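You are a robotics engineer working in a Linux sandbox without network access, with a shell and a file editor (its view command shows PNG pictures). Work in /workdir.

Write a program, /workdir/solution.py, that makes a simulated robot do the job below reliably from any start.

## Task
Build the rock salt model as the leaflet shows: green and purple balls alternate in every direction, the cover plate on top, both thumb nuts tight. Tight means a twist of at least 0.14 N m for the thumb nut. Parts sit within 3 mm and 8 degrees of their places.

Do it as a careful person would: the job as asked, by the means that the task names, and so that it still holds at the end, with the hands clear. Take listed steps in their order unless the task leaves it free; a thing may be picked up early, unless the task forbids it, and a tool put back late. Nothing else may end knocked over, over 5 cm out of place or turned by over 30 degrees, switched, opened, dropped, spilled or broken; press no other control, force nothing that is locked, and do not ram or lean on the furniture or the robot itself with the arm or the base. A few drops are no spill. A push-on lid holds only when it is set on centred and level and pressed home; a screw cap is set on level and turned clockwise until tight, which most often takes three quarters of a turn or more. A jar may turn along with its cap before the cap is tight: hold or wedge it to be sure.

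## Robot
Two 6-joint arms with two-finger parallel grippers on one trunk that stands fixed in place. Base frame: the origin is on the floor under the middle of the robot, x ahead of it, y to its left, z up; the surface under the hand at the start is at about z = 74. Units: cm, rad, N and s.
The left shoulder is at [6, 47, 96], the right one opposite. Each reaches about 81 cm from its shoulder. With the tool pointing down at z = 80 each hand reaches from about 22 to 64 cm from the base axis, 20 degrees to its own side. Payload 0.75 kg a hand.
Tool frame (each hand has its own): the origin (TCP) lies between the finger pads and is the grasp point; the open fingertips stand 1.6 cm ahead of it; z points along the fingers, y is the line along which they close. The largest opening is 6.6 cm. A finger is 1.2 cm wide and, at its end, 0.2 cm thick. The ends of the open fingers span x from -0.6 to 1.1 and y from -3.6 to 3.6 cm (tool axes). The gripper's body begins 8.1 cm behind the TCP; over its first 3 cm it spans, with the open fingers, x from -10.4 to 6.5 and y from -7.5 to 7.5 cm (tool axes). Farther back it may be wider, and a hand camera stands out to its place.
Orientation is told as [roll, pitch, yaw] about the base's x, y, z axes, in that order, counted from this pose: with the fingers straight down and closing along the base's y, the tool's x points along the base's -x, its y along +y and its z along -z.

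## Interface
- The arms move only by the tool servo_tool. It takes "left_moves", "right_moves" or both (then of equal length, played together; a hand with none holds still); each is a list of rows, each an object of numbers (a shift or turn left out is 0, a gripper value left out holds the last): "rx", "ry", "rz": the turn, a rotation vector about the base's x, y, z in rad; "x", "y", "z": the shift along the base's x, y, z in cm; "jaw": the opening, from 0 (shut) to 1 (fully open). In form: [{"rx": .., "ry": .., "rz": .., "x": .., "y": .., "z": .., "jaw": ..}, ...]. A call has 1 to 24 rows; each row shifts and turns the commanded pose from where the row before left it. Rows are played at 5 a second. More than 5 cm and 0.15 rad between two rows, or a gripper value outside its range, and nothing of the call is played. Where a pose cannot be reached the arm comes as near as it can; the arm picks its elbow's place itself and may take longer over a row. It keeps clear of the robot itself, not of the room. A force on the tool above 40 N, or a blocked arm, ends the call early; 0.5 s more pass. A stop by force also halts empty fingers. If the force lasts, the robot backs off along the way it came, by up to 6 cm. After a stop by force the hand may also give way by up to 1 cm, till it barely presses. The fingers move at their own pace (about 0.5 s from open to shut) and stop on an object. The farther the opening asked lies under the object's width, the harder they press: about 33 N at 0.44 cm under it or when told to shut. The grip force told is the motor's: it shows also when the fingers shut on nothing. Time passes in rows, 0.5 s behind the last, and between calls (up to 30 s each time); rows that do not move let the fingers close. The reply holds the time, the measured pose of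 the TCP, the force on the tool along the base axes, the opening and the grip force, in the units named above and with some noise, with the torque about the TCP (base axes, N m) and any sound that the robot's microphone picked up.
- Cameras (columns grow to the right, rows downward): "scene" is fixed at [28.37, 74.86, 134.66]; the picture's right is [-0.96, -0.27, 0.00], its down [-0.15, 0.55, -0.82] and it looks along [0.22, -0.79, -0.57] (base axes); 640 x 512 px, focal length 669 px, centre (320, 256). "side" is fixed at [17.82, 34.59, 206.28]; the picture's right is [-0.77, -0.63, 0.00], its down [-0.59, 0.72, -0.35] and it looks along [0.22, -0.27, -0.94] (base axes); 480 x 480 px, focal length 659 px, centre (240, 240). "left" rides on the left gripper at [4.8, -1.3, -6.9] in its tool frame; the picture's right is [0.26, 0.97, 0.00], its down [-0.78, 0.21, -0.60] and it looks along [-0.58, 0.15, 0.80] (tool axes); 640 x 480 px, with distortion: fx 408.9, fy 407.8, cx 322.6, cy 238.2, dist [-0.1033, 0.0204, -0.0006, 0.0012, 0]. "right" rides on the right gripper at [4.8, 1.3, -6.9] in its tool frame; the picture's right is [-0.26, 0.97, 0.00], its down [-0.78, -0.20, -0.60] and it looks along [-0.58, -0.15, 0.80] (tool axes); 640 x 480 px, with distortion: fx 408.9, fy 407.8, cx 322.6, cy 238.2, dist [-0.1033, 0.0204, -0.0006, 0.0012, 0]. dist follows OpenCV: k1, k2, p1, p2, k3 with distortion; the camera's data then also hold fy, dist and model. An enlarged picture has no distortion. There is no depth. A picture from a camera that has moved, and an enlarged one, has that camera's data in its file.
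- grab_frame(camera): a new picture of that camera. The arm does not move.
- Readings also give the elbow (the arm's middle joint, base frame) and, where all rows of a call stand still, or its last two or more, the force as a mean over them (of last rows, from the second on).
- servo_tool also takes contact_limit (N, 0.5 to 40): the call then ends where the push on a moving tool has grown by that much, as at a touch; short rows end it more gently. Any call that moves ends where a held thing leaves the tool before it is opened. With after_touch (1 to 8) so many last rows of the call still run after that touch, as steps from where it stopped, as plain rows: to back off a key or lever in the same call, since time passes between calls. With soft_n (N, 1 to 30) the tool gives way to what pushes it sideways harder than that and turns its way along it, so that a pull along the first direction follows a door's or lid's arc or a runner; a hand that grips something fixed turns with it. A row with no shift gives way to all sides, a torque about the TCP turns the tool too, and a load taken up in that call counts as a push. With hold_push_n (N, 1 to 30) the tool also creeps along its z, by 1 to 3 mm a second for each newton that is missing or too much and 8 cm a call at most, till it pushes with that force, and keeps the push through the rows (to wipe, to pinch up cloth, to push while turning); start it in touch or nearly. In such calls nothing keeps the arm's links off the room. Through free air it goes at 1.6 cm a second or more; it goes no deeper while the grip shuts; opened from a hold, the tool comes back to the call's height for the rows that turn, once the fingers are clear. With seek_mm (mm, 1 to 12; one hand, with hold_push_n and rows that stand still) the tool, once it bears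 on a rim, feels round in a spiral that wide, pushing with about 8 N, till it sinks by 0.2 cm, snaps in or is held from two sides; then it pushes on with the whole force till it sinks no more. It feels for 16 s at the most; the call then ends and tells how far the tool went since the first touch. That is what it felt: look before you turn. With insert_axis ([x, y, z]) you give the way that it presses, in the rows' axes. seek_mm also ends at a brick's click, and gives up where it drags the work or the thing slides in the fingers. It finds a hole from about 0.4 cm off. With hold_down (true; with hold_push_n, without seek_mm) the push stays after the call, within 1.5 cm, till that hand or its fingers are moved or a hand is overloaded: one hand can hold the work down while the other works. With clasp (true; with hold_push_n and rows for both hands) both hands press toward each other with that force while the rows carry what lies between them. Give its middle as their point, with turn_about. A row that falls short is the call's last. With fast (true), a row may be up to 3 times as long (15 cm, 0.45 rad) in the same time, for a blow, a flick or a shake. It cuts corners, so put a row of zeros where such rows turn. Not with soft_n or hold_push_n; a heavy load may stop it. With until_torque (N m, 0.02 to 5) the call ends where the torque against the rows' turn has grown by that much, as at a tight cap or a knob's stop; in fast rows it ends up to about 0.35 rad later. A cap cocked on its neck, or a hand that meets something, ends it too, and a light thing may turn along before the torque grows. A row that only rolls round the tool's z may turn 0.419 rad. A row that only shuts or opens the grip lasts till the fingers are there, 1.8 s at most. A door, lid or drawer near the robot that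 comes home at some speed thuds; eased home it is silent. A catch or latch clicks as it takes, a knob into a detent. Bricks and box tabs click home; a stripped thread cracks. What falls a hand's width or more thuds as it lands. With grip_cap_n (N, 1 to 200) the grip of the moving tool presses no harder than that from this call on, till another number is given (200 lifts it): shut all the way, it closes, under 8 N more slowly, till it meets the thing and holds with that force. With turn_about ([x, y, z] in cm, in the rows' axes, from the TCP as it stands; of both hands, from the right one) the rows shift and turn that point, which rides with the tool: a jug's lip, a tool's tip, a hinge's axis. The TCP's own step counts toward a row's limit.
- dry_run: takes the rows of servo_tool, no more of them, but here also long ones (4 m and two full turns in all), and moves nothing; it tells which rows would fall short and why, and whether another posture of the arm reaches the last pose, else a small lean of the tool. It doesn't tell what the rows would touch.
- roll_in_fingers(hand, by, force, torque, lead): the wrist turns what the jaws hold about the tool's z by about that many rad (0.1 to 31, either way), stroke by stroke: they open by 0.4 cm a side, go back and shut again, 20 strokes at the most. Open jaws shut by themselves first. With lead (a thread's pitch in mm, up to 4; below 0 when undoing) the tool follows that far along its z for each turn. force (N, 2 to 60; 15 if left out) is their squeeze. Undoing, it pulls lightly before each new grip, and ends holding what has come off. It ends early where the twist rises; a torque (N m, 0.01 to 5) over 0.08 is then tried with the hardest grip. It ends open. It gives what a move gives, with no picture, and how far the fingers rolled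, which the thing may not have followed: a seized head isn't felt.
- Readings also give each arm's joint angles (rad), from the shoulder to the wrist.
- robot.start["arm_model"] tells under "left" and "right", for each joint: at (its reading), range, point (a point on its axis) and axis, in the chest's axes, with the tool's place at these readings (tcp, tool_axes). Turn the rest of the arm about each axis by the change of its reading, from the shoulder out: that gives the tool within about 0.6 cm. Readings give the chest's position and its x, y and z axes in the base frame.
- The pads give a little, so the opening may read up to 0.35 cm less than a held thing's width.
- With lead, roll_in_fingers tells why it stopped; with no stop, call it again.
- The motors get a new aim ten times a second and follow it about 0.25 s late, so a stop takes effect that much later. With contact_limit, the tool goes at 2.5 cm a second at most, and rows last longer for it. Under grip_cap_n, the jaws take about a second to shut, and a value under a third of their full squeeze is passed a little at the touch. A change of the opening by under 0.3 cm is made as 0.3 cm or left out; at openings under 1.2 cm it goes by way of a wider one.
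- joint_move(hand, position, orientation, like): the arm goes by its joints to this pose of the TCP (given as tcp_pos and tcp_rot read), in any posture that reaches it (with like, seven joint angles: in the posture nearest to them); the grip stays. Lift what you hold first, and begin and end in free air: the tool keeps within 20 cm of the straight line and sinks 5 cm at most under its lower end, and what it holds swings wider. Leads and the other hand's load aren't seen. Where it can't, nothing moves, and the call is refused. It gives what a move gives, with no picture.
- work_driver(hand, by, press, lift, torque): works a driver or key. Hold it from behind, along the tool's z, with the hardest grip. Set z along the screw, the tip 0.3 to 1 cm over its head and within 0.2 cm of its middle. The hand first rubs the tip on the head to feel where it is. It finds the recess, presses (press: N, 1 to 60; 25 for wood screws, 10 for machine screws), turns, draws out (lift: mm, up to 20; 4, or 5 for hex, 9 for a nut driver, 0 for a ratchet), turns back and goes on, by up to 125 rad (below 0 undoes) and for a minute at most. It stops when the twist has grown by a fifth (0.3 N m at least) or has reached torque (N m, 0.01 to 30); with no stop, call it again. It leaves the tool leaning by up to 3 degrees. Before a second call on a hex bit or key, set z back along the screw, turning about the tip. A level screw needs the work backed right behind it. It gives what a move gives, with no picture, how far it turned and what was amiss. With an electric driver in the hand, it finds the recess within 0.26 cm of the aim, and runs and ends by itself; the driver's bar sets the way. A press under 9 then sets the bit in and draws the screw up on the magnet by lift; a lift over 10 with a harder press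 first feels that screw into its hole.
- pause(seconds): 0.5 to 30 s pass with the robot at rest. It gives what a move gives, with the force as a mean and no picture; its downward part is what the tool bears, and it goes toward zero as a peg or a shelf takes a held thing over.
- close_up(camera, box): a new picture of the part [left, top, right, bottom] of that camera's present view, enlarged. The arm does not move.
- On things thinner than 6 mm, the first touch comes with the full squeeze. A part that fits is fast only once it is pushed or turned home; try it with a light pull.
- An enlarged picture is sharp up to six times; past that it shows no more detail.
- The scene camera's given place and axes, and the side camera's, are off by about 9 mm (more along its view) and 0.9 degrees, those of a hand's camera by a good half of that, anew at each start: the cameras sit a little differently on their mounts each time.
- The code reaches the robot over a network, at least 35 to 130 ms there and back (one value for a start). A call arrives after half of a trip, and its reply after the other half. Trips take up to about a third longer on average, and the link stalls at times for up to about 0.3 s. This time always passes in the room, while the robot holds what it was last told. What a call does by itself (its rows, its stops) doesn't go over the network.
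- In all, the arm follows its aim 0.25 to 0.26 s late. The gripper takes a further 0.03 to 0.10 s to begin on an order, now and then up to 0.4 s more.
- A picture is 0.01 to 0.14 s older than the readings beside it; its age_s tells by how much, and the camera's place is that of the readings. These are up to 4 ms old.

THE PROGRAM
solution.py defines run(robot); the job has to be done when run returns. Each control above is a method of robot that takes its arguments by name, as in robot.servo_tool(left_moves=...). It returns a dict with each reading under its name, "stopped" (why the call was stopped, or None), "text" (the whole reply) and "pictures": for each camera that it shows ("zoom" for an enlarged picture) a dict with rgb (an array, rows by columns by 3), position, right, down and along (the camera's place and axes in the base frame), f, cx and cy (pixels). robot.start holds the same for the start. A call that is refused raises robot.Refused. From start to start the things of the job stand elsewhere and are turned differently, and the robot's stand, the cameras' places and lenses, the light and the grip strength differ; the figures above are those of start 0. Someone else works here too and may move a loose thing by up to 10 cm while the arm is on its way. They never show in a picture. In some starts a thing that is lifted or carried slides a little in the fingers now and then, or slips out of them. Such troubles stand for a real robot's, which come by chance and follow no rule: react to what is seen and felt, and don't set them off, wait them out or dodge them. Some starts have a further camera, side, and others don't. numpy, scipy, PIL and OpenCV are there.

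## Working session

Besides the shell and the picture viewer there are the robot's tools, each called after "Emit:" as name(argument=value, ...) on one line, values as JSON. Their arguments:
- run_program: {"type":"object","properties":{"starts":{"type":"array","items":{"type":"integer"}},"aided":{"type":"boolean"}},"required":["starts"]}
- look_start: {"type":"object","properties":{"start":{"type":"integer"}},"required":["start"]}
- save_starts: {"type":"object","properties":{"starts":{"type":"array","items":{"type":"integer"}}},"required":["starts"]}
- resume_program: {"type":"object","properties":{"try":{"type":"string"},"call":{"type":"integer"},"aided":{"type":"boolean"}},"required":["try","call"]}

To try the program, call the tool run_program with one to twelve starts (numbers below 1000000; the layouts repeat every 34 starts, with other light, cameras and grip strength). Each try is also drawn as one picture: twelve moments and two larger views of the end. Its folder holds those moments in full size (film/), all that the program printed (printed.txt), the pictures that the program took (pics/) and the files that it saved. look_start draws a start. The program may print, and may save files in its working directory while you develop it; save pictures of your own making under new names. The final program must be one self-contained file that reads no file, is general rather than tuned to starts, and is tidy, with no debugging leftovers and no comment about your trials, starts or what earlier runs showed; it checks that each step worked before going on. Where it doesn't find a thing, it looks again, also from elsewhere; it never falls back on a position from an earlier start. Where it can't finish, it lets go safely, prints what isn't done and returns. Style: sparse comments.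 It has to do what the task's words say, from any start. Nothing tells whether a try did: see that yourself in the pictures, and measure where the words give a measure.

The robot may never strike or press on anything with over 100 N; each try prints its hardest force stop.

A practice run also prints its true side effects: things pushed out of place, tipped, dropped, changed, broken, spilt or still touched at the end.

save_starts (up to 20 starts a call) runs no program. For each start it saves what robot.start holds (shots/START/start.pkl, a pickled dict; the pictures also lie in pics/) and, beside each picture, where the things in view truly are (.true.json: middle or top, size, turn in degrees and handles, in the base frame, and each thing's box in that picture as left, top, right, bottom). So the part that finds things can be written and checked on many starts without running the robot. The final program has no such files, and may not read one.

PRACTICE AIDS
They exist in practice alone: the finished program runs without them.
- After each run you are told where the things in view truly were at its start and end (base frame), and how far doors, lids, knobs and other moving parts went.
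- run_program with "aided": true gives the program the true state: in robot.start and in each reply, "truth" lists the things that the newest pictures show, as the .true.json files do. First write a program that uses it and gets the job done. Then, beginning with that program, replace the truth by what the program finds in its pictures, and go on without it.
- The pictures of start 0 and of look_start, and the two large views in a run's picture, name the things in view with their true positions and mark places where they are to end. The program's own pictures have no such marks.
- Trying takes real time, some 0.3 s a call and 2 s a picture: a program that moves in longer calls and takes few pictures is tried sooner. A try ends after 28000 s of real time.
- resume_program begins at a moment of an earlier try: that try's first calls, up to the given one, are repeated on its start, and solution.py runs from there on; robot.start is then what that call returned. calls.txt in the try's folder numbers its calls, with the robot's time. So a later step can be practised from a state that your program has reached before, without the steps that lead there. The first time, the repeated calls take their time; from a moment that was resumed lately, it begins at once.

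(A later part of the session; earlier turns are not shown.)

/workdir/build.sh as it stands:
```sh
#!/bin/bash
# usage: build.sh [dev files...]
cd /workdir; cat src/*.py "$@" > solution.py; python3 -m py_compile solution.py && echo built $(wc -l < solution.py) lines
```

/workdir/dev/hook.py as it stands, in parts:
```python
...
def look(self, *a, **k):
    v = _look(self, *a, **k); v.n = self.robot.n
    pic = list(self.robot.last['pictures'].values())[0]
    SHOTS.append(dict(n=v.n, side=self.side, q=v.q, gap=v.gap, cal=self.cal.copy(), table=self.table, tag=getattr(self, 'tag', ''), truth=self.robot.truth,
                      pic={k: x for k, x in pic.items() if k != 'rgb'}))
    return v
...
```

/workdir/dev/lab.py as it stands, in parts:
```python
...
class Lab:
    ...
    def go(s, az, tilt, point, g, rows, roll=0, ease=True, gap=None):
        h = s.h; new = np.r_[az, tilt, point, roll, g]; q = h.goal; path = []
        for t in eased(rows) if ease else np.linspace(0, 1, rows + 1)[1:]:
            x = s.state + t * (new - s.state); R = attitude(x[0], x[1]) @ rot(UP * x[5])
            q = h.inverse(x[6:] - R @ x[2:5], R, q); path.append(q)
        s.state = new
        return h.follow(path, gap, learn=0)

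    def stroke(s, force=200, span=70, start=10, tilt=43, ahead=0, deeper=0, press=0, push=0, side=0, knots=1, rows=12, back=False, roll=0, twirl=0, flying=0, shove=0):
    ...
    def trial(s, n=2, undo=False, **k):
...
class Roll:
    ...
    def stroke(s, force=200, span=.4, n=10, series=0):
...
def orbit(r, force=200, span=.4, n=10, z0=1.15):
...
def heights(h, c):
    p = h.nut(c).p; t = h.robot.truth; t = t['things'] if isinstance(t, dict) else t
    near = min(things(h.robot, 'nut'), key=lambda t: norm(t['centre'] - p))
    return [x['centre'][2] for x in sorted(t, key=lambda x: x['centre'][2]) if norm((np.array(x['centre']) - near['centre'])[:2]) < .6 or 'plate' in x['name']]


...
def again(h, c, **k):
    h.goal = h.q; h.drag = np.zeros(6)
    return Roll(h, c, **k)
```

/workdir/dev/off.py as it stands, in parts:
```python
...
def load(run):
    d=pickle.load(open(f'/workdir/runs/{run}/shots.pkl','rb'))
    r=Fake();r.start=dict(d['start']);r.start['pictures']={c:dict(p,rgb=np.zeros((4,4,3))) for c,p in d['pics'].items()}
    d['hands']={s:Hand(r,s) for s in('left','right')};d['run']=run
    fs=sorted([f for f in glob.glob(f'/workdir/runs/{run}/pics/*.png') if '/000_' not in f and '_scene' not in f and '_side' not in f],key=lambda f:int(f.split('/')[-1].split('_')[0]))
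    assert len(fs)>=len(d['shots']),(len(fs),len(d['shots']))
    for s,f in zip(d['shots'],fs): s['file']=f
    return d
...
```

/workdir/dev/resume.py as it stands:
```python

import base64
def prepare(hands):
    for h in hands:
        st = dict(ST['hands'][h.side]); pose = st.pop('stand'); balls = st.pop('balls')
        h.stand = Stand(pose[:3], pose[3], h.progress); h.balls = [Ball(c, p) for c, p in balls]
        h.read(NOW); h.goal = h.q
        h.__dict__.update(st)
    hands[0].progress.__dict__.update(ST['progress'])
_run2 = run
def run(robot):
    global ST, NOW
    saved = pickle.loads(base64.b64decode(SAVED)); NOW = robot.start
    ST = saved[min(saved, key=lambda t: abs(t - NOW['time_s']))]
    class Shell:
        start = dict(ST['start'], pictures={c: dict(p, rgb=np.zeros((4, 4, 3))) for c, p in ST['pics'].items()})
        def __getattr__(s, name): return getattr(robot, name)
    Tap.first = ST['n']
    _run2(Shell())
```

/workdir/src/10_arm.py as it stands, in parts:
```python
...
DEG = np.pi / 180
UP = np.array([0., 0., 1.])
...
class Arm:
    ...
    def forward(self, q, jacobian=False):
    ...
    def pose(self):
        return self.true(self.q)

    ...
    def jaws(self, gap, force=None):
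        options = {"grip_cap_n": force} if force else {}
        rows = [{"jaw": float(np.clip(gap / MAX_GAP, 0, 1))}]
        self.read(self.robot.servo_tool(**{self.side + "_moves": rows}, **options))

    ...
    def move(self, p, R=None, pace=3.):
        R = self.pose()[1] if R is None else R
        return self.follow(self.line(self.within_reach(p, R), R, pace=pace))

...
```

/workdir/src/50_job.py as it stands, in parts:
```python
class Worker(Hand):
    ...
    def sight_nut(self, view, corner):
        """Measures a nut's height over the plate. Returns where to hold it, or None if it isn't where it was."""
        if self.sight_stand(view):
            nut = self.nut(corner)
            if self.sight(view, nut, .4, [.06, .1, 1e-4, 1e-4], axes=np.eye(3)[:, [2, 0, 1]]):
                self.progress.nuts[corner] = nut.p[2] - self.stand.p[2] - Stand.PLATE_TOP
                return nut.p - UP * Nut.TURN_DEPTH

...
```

```bash
cd /workdir; cat > dev/e17.py <<'EOF'


def build(hands, progress):
    left, h = hands; c = (-1, -1); progress.nuts[c] = 1.43
    h.jaws(3.6); h.sight_nut(h.look(), c)
    T = dict(x0=.815, z0=1.555, depth=.97, tilt=43)
    r = again(h, c, **T); print(heights(h, c))
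    lab = Lab(h, c); lab.stroke(force=0)
    lab.trial(2); print(heights(h, c))
    lab.trial(2, start=28, span=34, rows=12); print(heights(h, c))
    r.az = 0; r.pose = None; lab.go(lab.top - 45 * DEG, h.TURN_TILT, h.TIP, lab.g, 8); r.pose = h.forward(h.goal + h.drag)
    print(orbit(r, 0, .6, 12), '|', *[orbit(r, 200, .6, 12) for _ in range(3)], heights(h, c))
    lab.trial(2); print(heights(h, c))
    r = again(h, c, **T)
    print(orbit(r, 0, .6, 12), '|', *[orbit(r, 200, .6, 12) for _ in range(2)], heights(h, c))
    h.goal = h.q; h.drag = np.zeros(6)
    h.move(h.pose()[0] + UP * 4)
EOF
./build.sh dev/hook.py dev/full.py dev/st.py dev/resume.py dev/lab.py dev/e17.py; python3 - <<'EOF'
import pickle,glob,numpy as np
for f in sorted(glob.glob('/workdir/runs/026_*/shots.pkl')):
    d=pickle.load(open(f,'rb'));best={}
    for s in d['shots'][::-1]:
        t=s['truth'];t=t['things'] if isinstance(t,dict) else t
        b=[x for x in t if 'ball' in x['name'] and abs(x['centre'][0]-51.5)<4 and abs(x['centre'][1]-1)<4]
        if len(b)>=10 : print(f[-13:-10],s['n'],sorted((x['centre'][2],x['name'][0],x['tilt']) for x in b));break
EOF
```

```text
built 1682 lines
104 1051 [(77.8, 'c', 0), (77.8, 'c', 0), (77.8, 's', 0), (77.8, 's', 0), (80.8, 'c', 0), (80.8, 'c', 0), (80.9, 's', 0), (80.9, 's', 2), (83.9, 'c', 0), (83.9, 'c', 0), (83.9, 's', 0), (83.9, 's', 1)]
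106 826 [(77.8, 'c', 0), (77.8, 'c', 0), (77.8, 's', 0), (77.8, 's', 0), (80.8, 'c', 0), (80.8, 'c', 0), (80.9, 's', 0), (80.9, 's', 0), (83.9, 'c', 0), (83.9, 'c', 0), (83.9, 's', 0), (83.9, 's', 0)]
108 1093 [(77.8, 'c', 0), (77.8, 'c', 0), (77.8, 's', 0), (77.8, 's', 0), (80.8, 'c', 0), (80.8, 'c', 0), (80.9, 's', 0), (80.9, 's', 0), (83.9, 'c', 0), (83.9, 'c', 0), (83.9, 's', 0), (83.9, 's', 0)]
110 1092 [(77.8, 'c', 0), (77.8, 'c', 0), (77.8, 's', 0), (77.8, 's', 0), (80.8, 'c', 0), (80.8, 'c', 0), (80.9, 's', 0), (80.9, 's', 2), (83.9, 'c', 0), (83.9, 'c', 0), (83.9, 's', 0), (83.9, 's', 0)]
113 1050 [(77.8, 'c', 0), (77.8, 'c', 0), (77.8, 's', 0), (77.8, 's', 0), (80.8, 'c', 0), (80.8, 'c', 0), (80.9, 's', 0), (80.9, 's', 2), (83.9, 'c', 0), (83.9, 'c', 0), (83.9, 's', 0), (83.9, 's', 0)]
114 1072 [(77.8, 'c', 0), (77.8, 'c', 0), (77.8, 's', 0), (77.8, 's', 0), (80.8, 'c', 0), (80.8, 'c', 1), (80.9, 's', 0), (80.9, 's', 0), (83.9, 'c', 0), (83.9, 'c', 0), (83.9, 's', 0), (83.9, 's', 1)]
116 429 [(77.8, 'c', 0), (77.8, 'c', 0), (77.8, 's', 0), (77.8, 's', 0), (80.8, 'c', 0), (80.8, 'c', 0), (80.9, 's', 0), (80.9, 's', 0), (83.9, 'c', 0), (83.9, 'c', 0), (83.9, 's', 0), (83.9, 's', 1)]
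121 1062 [(77.8, 'c', 0), (77.8, 'c', 0), (77.8, 's', 0), (77.8, 's', 0), (80.8, 'c', 0), (80.8, 'c', 1), (80.9, 's', 0), (80.9, 's', 0), (83.9, 'c', 0), (83.9, 'c', 0), (83.9, 's', 0), (83.9, 's', 0)]
124 1080 [(77.8, 'c', 0), (77.8, 'c', 0), (77.8, 's', 0), (77.8, 's', 0), (80.8, 'c', 0), (80.8, 'c', 1), (80.9, 's', 0), (80.9, 's', 0), (83.9, 'c', 0), (83.9, 'c', 0), (83.9, 's', 1), (83.9, 's', 1)]
127 1114 [(77.8, 'c', 0), (77.8, 'c', 0), (77.8, 's', 0), (77.8, 's', 0), (80.8, 'c', 0), (80.8, 'c', 1), (80.9, 's', 0), (80.9, 's', 0), (83.9, 'c', 0), (83.9, 'c', 0), (83.9, 's', 1), (83.9, 's', 1)]
```

Emit:
resume_program(try="026_start127", call=1092, aided=true)

```text
start 127: the program ran to its end; ended at 2030 s after 149 calls; force stops 0; side effects: none; picture: runs/041_start127/film.png
truly, at the start (base frame, cm): sodium ball middle [48.9, -18.2, 76.3], turned -87.0 degrees; sodium ball middle [43.1, -24.5, 76.3], turned -87.0 degrees; chloride ball middle [49.3, -24.2, 77.2], turned -87.0 degrees; chloride ball middle [48.6, -12.2, 77.2], turned -87.0 degrees; sodium ball middle [42.4, -12.5, 76.3], turned -87.0 degrees; sodium ball middle [42.1, 14.8, 76.3], turned -125.0 degrees; chloride ball middle [42.7, -18.5, 77.2], turned -87.0 degrees; chloride ball middle [45.6, 19.7, 77.2], turned -125.0 degrees; sodium ball middle [37.0, 18.3, 76.3], turned -125.0 degrees; sodium ball middle [40.5, 23.3, 76.3], turned -125.0 degrees; chloride ball middle [49.0, 24.6, 77.2], turned -125.0 degrees; chloride ball middle [43.9, 28.2, 77.2], turned -125.0 degrees; cover plate middle [60.6, -20.1, 76.0], turned -77.0 degrees; thumb nut middle [59.2, -13.9, 75.5], turned 103.0 degrees; thumb nut middle [62.1, -26.4, 75.5], turned 103.0 degrees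; peg board middle [45.8, -18.4, 75.1], turned -87.0 degrees
truly, at the end (base frame, cm): sodium ball middle [53.7, 0.1, 83.9], turned -35.0 degrees; sodium ball middle [53.6, 0.0, 77.8], turned -35.0 degrees; chloride ball middle [53.6, 0.0, 80.8], turned -36.0 degrees; chloride ball middle [50.3, -0.2, 83.9], turned -36.0 degrees; sodium ball middle [50.3, -0.2, 80.9], turned -36.0 degrees; sodium ball middle [50.0, 3.1, 83.9], turned -162.0 degrees; chloride ball middle [50.3, -0.3, 77.8], turned -34.0 degrees; chloride ball middle [50.0, 3.1, 80.8], turned -164.0 degrees; sodium ball middle [50.0, 3.1, 77.8], turned -168.0 degrees; chloride ball middle [53.4, 3.4, 83.9], turned -164.0 degrees; chloride ball middle [53.3, 3.3, 77.8], turned -173.0 degrees; cover plate middle [51.8, 1.6, 86.3], turned 4.0 degrees; thumb nut middle [50.3, -0.2, 87.4], turned 21.0 degrees; thumb nut middle [53.3, 3.4, 87.4], turned 155.0 degrees; lattice stand middle [51.8, 1.6, 80.9], turned -85.0 degrees; peg board middle [42.8, 21.9, 75.1], turned -126.0 degrees
miss [-0.15 -0.05  0.01] [77.8, 80.9, 83.9, 86.3, 87.4]
{} 91 tw25 g23 gap1.99 [-5, 1, -1] | 88 tw28 g23 gap1.99 [10, -1, -3]
[77.8, 80.9, 83.9, 86.3, 87.4]
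{'start': 28, 'span': 34, 'rows': 12} 87 tw21 g22 gap1.99 [6, -7, 6] | 86 tw32 g23 gap1.99 [14, -2, 5]
[77.8, 80.9, 83.9, 86.3, 87.4]
86:7 | 86:9 86:10 86:8 [77.8, 80.9, 83.9, 86.3, 87.4]
{} 83 tw26 g23 gap1.99 [19, 5, 1] | 82 tw17 g23 gap1.99 [16, -2, 11]
[77.8, 80.9, 83.9, 86.3, 87.4]
miss [-0.07 -0.1   0.03] 82:11 | 51:14 17:13 [77.8, 80.8, 83.9, 86.3, 87.4]
The rock salt model is built.
```

```bash
cd /workdir; ls; wc -l src/*.py dev/*.py; cat build.sh
```

```text
__pycache__
build.sh
dev
pics
runs
shots
solution.py
src
start0
   244 src/10_arm.py
    74 src/20_view.py
   203 src/25_things.py
    76 src/30_balls.py
   274 src/40_hand.py
   540 src/50_job.py
     8 dev/a.py
   176 dev/b.py
   205 dev/c.py
    44 dev/e1.py
    28 dev/e10.py
    27 dev/e11.py
    15 dev/e12.py
    40 dev/e13.py
    12 dev/e14.py
    18 dev/e15.py
    32 dev/e16.py
    17 dev/e17.py
   125 dev/e2.py
    27 dev/e3.py
    11 dev/e4.py
    70 dev/e5.py
    39 dev/e6.py
    40 dev/e7.py
    21 dev/e8.py
    19 dev/e9.py
    58 dev/full.py
    33 dev/hook.py
    27 dev/kin.py
   141 dev/lab.py
    41 dev/lib0.py
    24 dev/mkres.py
    11 dev/mont.py
    21 dev/o1.py
    10 dev/o2.py
    47 dev/o3.py
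    12 dev/o4.py
    15 dev/o5.py
    11 dev/o6.py
     6 dev/o7.py
     8 dev/o8.py
    25 dev/o9.py
    30 dev/off.py
    22 dev/p1.py
    20 dev/p2.py
    26 dev/p3.py
    15 dev/p4.py
    20 dev/p5.py
    24 dev/p6.py
    26 dev/p7.py
    29 dev/res.py
    19 dev/resume.py
     3 dev/st.py
     8 dev/st_017_start7.py
     8 dev/st_017_start9.py
    19 dev/stat.py
    13 dev/state.py
    11 dev/tile.py
    12 dev/tw.py
    72 dev/vis.py
  3252 total
#!/bin/bash
# usage: build.sh [dev files...]
cd /workdir; cat src/*.py "$@" > solution.py; python3 -m py_compile solution.py && echo built $(wc -l < solution.py) lines
```

```bash
cd /workdir; cat src/10_arm.py
```

```text
"""Builds the rock salt model: twelve balls, the cover plate and two thumb nuts. Units: cm, rad, N."""
import itertools

import cv2
import numpy as np
from scipy.spatial.transform import Rotation

DEG = np.pi / 180
UP = np.array([0., 0., 1.])
TOOL_DOWN = np.diag([-1., 1., -1.])
MAX_GAP = 6.6


class Failed(Exception):
    pass


def unit(v):
    v = np.asarray(v, float)
    return v / (np.linalg.norm(v, axis=-1, keepdims=True) + 1e-12)


def norm(v):
    return np.linalg.norm(v, axis=-1)


def rot(vector):
    return Rotation.from_rotvec(vector).as_matrix()


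def rotvec(matrix):
    return Rotation.from_matrix(matrix).as_rotvec()


def wrap(angle, period=2 * np.pi):
    return (angle + period / 2) % period - period / 2


def heading(azimuth):
    return np.array([np.cos(azimuth), np.sin(azimuth), 0.])


def attitude(azimuth, tilt):
    """Tool axes with a level closing line and the fingers leaning from straight down toward azimuth."""
    return rot(UP * azimuth) @ rot([0, -tilt, 0]) @ TOOL_DOWN


def eased(count):
    """Shares of a way that is begun and ended gently."""
    return (1 - np.cos(np.linspace(0, np.pi, count + 1)[1:])) / 2


def apply(matrix, vector):
    return (matrix @ vector[..., None])[..., 0]


def solve(residuals, x, robust, rounds=12):
    """Least squares in which the first `robust` residuals may be outliers."""
    for turn in range(rounds):
        r = residuals(x)
        J = np.array([residuals(x + step) - r for step in np.eye(len(x)) * 1e-5]).T / 1e-5
        weights = np.ones(len(r))
        scale = max(1.5, 2 * np.median(np.abs(r[:robust]))) * max(1, 4 - turn)
        weights[:robust] = 1 / (1 + (r[:robust] / scale) ** 2)
        step = np.linalg.solve(J.T @ (J * weights[:, None]), J.T @ (weights * r))
        x = x - step
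        if turn > 2 and np.abs(J @ step).max() < .05:
            break
    return x


class Arm:
    """One arm. Poses are true ones: the joint readings corrected by the calibration `cal`."""

    JOINTS = [0, 1, 3, 4, 5, 6]
    SLACK = np.array([4.5, 14, 8, 3.5, 2.5, 3.5]) * 1e-3
    RUN_UP = np.array([5, 8, 9, 12, 12, 14]) * 1e-3
    # joint offsets, sag of three joints, shift and lean of the base, shift and turn of the camera
    CAL_SIGMA = np.r_[[.03] * 3, [.05] * 3, .012, .006, .004, [.3] * 3, [.003] * 2, [.6] * 3, [.008] * 3]

    def __init__(self, robot, side):
        self.robot, self.side = robot, side
        start = robot.start
        model = start["arm_model"][side]
        chest, origin = np.array(start["chest axes"]).T, np.array(start["chest position"])
        self.zero = np.array(model["at"])[self.JOINTS]
        self.limits = np.array(model["range"])[self.JOINTS]
        self.axes = unit(np.array(model["axis"])[self.JOINTS] @ chest.T)
        self.points = np.array(model["point"])[self.JOINTS] @ chest.T + origin
        self.home = chest @ model["tcp"] + origin, rot(rotvec(chest @ np.array(model["tool_axes"]).T))
        self.shoulder = self.points[1]
        self.sign = np.sign(self.shoulder[1])
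        self.cal = np.zeros(len(self.CAL_SIGMA))
        self.drag = np.zeros(6)
        self.read(start)
        self.goal = self.q
        camera = View(start["pictures"][side])
        p, R = self.forward(self.q)
        self.mount = R.T @ (camera.p - p), R.T @ camera.R

    def forward(self, q, jacobian=False):
        q = np.asarray(q, float)
        R, t = np.eye(3), np.zeros(3)
        axes, points = [], []
        for i, (axis, point) in enumerate(zip(self.axes, self.points)):
            axes.append(R @ axis)
            points.append(R @ point + t)
            turn = rot((q[..., i] - self.zero[i])[..., None] * axis)
            t = t + apply(R, point - turn @ point)
            R = R @ turn
        p, R = R @ self.home[0] + t, R @ self.home[1]
        if not jacobian:
            return p, R
        return p, R, np.r_[np.cross(axes, p - np.array(points)).T, np.array(axes).T]

    def true(self, q, cal=None):
        cal = self.cal if cal is None else cal
        q = np.asarray(q, float)
        pitch = np.cumsum(q[..., [1, 2, 4]], axis=-1)
        sag = np.zeros_like(q)
        sag[..., 4] = np.cos(pitch[..., 2] - 1.57)
        sag[..., 2] = .8 * np.cos(pitch[..., 1] - 1.57) + .3 * sag[..., 4]
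        sag[..., 1] = .5 * np.sin(pitch[..., 0] + .2) + .6 * sag[..., 2]
        p, R = self.forward(q + cal[:6] + sag * [0, cal[6], cal[7], 0, cal[8], 0])
        lean = rot(np.r_[cal[12:14], 0])
        return (p - self.shoulder) @ lean.T + self.shoulder + cal[9:12], lean @ R

    def eye(self, cal=None):
        """The hand camera's place and axes in the tool frame."""
        cal = self.cal if cal is None else cal
        return self.mount[0] + cal[14:17], self.mount[1] @ rot(cal[17:20])

    def inverse(self, p, R, q=None, model=None):
        q = np.array(self.q if q is None else q)
        for _ in range(40):
            at, axes = (model or self.true)(q)
            J = self.forward(q, True)[2] * np.array([1, 1, 1, 20, 20, 20])[:, None]
            miss = np.r_[p - at, 20 * rotvec(R @ axes.T)]
            if norm(miss) < 2e-3:
                break
            step = np.linalg.solve(J.T @ J + .02 * np.eye(6), J.T @ miss)
            q += step * min(1, .3 / (np.abs(step).max() + 1e-12))
        return q

    def stretch(self, p, R):
        return norm(p - 20 * R[:, 2] - self.shoulder)

    def within_reach(self, p, R):
        while self.stretch(p, R) > 58:
            p = p + .3 * unit(self.shoulder - p + 20 * R[:, 2])
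        return p

    def bearing(self, p):
        return np.arctan2(p[1] - self.shoulder[1], p[0] - self.shoulder[0])

    def read(self, reply):
        side = self.side
        self.reply = reply
        R = Rotation.from_euler("xyz", reply[side + "_tcp_rot"]).as_matrix() @ TOOL_DOWN
        joints = np.array(reply[side + "_joint angles"])[self.JOINTS]
        self.q = self.inverse(np.array(reply[side + "_tcp_pos"]), R, joints, self.forward)
        self.gap = reply[side + "_finger_gap"]
        self.force, self.torque = np.array(reply[side + "_contact_force"]), np.array(reply[side + "_ft_torque"])

    def pose(self):
        return self.true(self.q)

    def learn(self, share):
        """Has the next move make up for this share of the last one's miss."""
        self.goal = self.goal + share * (self.q - self.goal)

    def follow(self, path, gap=None, hold=False, learn=1.):
        """Moves along the joint readings `path`, each aim ahead by its joint's dead band. Returns why it stopped."""
        self.learn(learn)
        aims, last = [self.goal + self.drag], self.goal
        for q in path:
            moves = (np.abs(q - last) > 1.5e-3) & (not hold)
            self.drag = np.where(moves, np.sign(q - last) * self.SLACK, self.drag)
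            last = np.where(moves, q, last)
            aims.append(q + self.drag)
        self.goal = path[-1]
        p, R = self.forward(np.array(aims))
        rows = []
        for i in range(len(path)):
            step = np.r_[p[i + 1] - p[i], rotvec(R[i + 1] @ R[i].T)]
            parts = int(max(norm(step[:3]) / 4.9, norm(step[3:]) / .147)) + 1
            rows += [dict(zip(("x", "y", "z", "rx", "ry", "rz"), (step / parts).tolist())) for _ in range(parts)]
        if gap is not None:
            rows[0]["jaw"] = float(np.clip(gap / MAX_GAP, 0, 1))
        for i in range(0, len(rows), 24):
            self.read(self.robot.servo_tool(**{self.side + "_moves": rows[i:i + 24]}))
            if self.reply["stopped"]:
                self.goal, self.drag = self.q, np.zeros(6)
                return self.reply["stopped"]

    def jaws(self, gap, force=None):
        options = {"grip_cap_n": force} if force else {}
        rows = [{"jaw": float(np.clip(gap / MAX_GAP, 0, 1))}]
        self.read(self.robot.servo_tool(**{self.side + "_moves": rows}, **options))

    def posture(self, p, R):
        """Joint readings for a pose, with the wrist bent forward."""
        azimuth = self.bearing(p - 20 * R[:, 2])
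        waist = self.zero[0] + self.axes[0, 2] * (azimuth - self.bearing(self.home[0]))
        wrist = self.inverse(p - 20 * R[:, 2] - 20 * UP, attitude(azimuth, 0), [waist, .5, 1.6, 0, 1, 0])
        forearm = self.true(wrist * [1, 1, 1, 0, 0, 0])[1]
        bend = forearm.T @ R[:, 2]
        roll = np.arctan2(-bend[1], bend[0]) * np.sign(self.axes[3] @ (self.points[4] - self.points[2]))
        q = self.inverse(p, R, np.r_[wrist[:3], -roll, np.arccos(min(bend[2], 1)), roll])
        q[[3, 5]] = wrap(q[[3, 5]])
        return q

    def line(self, p, R, start=None, pace=3.):
        """Joint readings along a straight move that eases in and out. The wrist's joints turn evenly."""
        q = first = self.q if start is None else start
        last = self.posture(p, R)
        p0, R0 = self.true(first)
        rows = max(norm(p - p0) / pace, norm(rotvec(R @ R0.T)) / .13, np.abs(last - first).max() / .2)
        path = []
        for t in eased(int(1.4 * rows) + 2):
            q = first + t * (last - first)
            for _ in range(3):
                J = self.forward(q, True)[2][:3, :3]
                q[:3] += np.linalg.solve(J.T @ J + .1 * np.eye(3), J.T @ (p0 + t * (p - p0) - self.true(q)[0]))
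            path.append(q)
        return path

    def move(self, p, R=None, pace=3.):
        R = self.pose()[1] if R is None else R
        return self.follow(self.line(self.within_reach(p, R), R, pace=pace))

    def line_up(self, grip, goal, R, tolerance, tries=8):
        """Brings the tool's point `grip` to `goal`, every joint arriving the way it goes on when the tool sinks."""
        q = self.posture(goal - R @ grip, R)
        way = np.where(self.posture(goal - R @ grip - UP, R) - q > -1e-3, 1, -1)
        for attempt in range(tries):
            self.follow([q - way * self.RUN_UP * share for share in (1, 1, 1, .6, .25, 0)], learn=(1, .8, .5)[min(attempt, 2)])
            p, axes = self.pose()
            if norm((p + axes @ grip - goal) * [1, 1, .4]) < tolerance:
                break

    def sink(self, depth, pace=.6):
        p, R = self.pose()
        return self.follow(self.line(p - UP * depth, R, pace=pace), hold=True)
```

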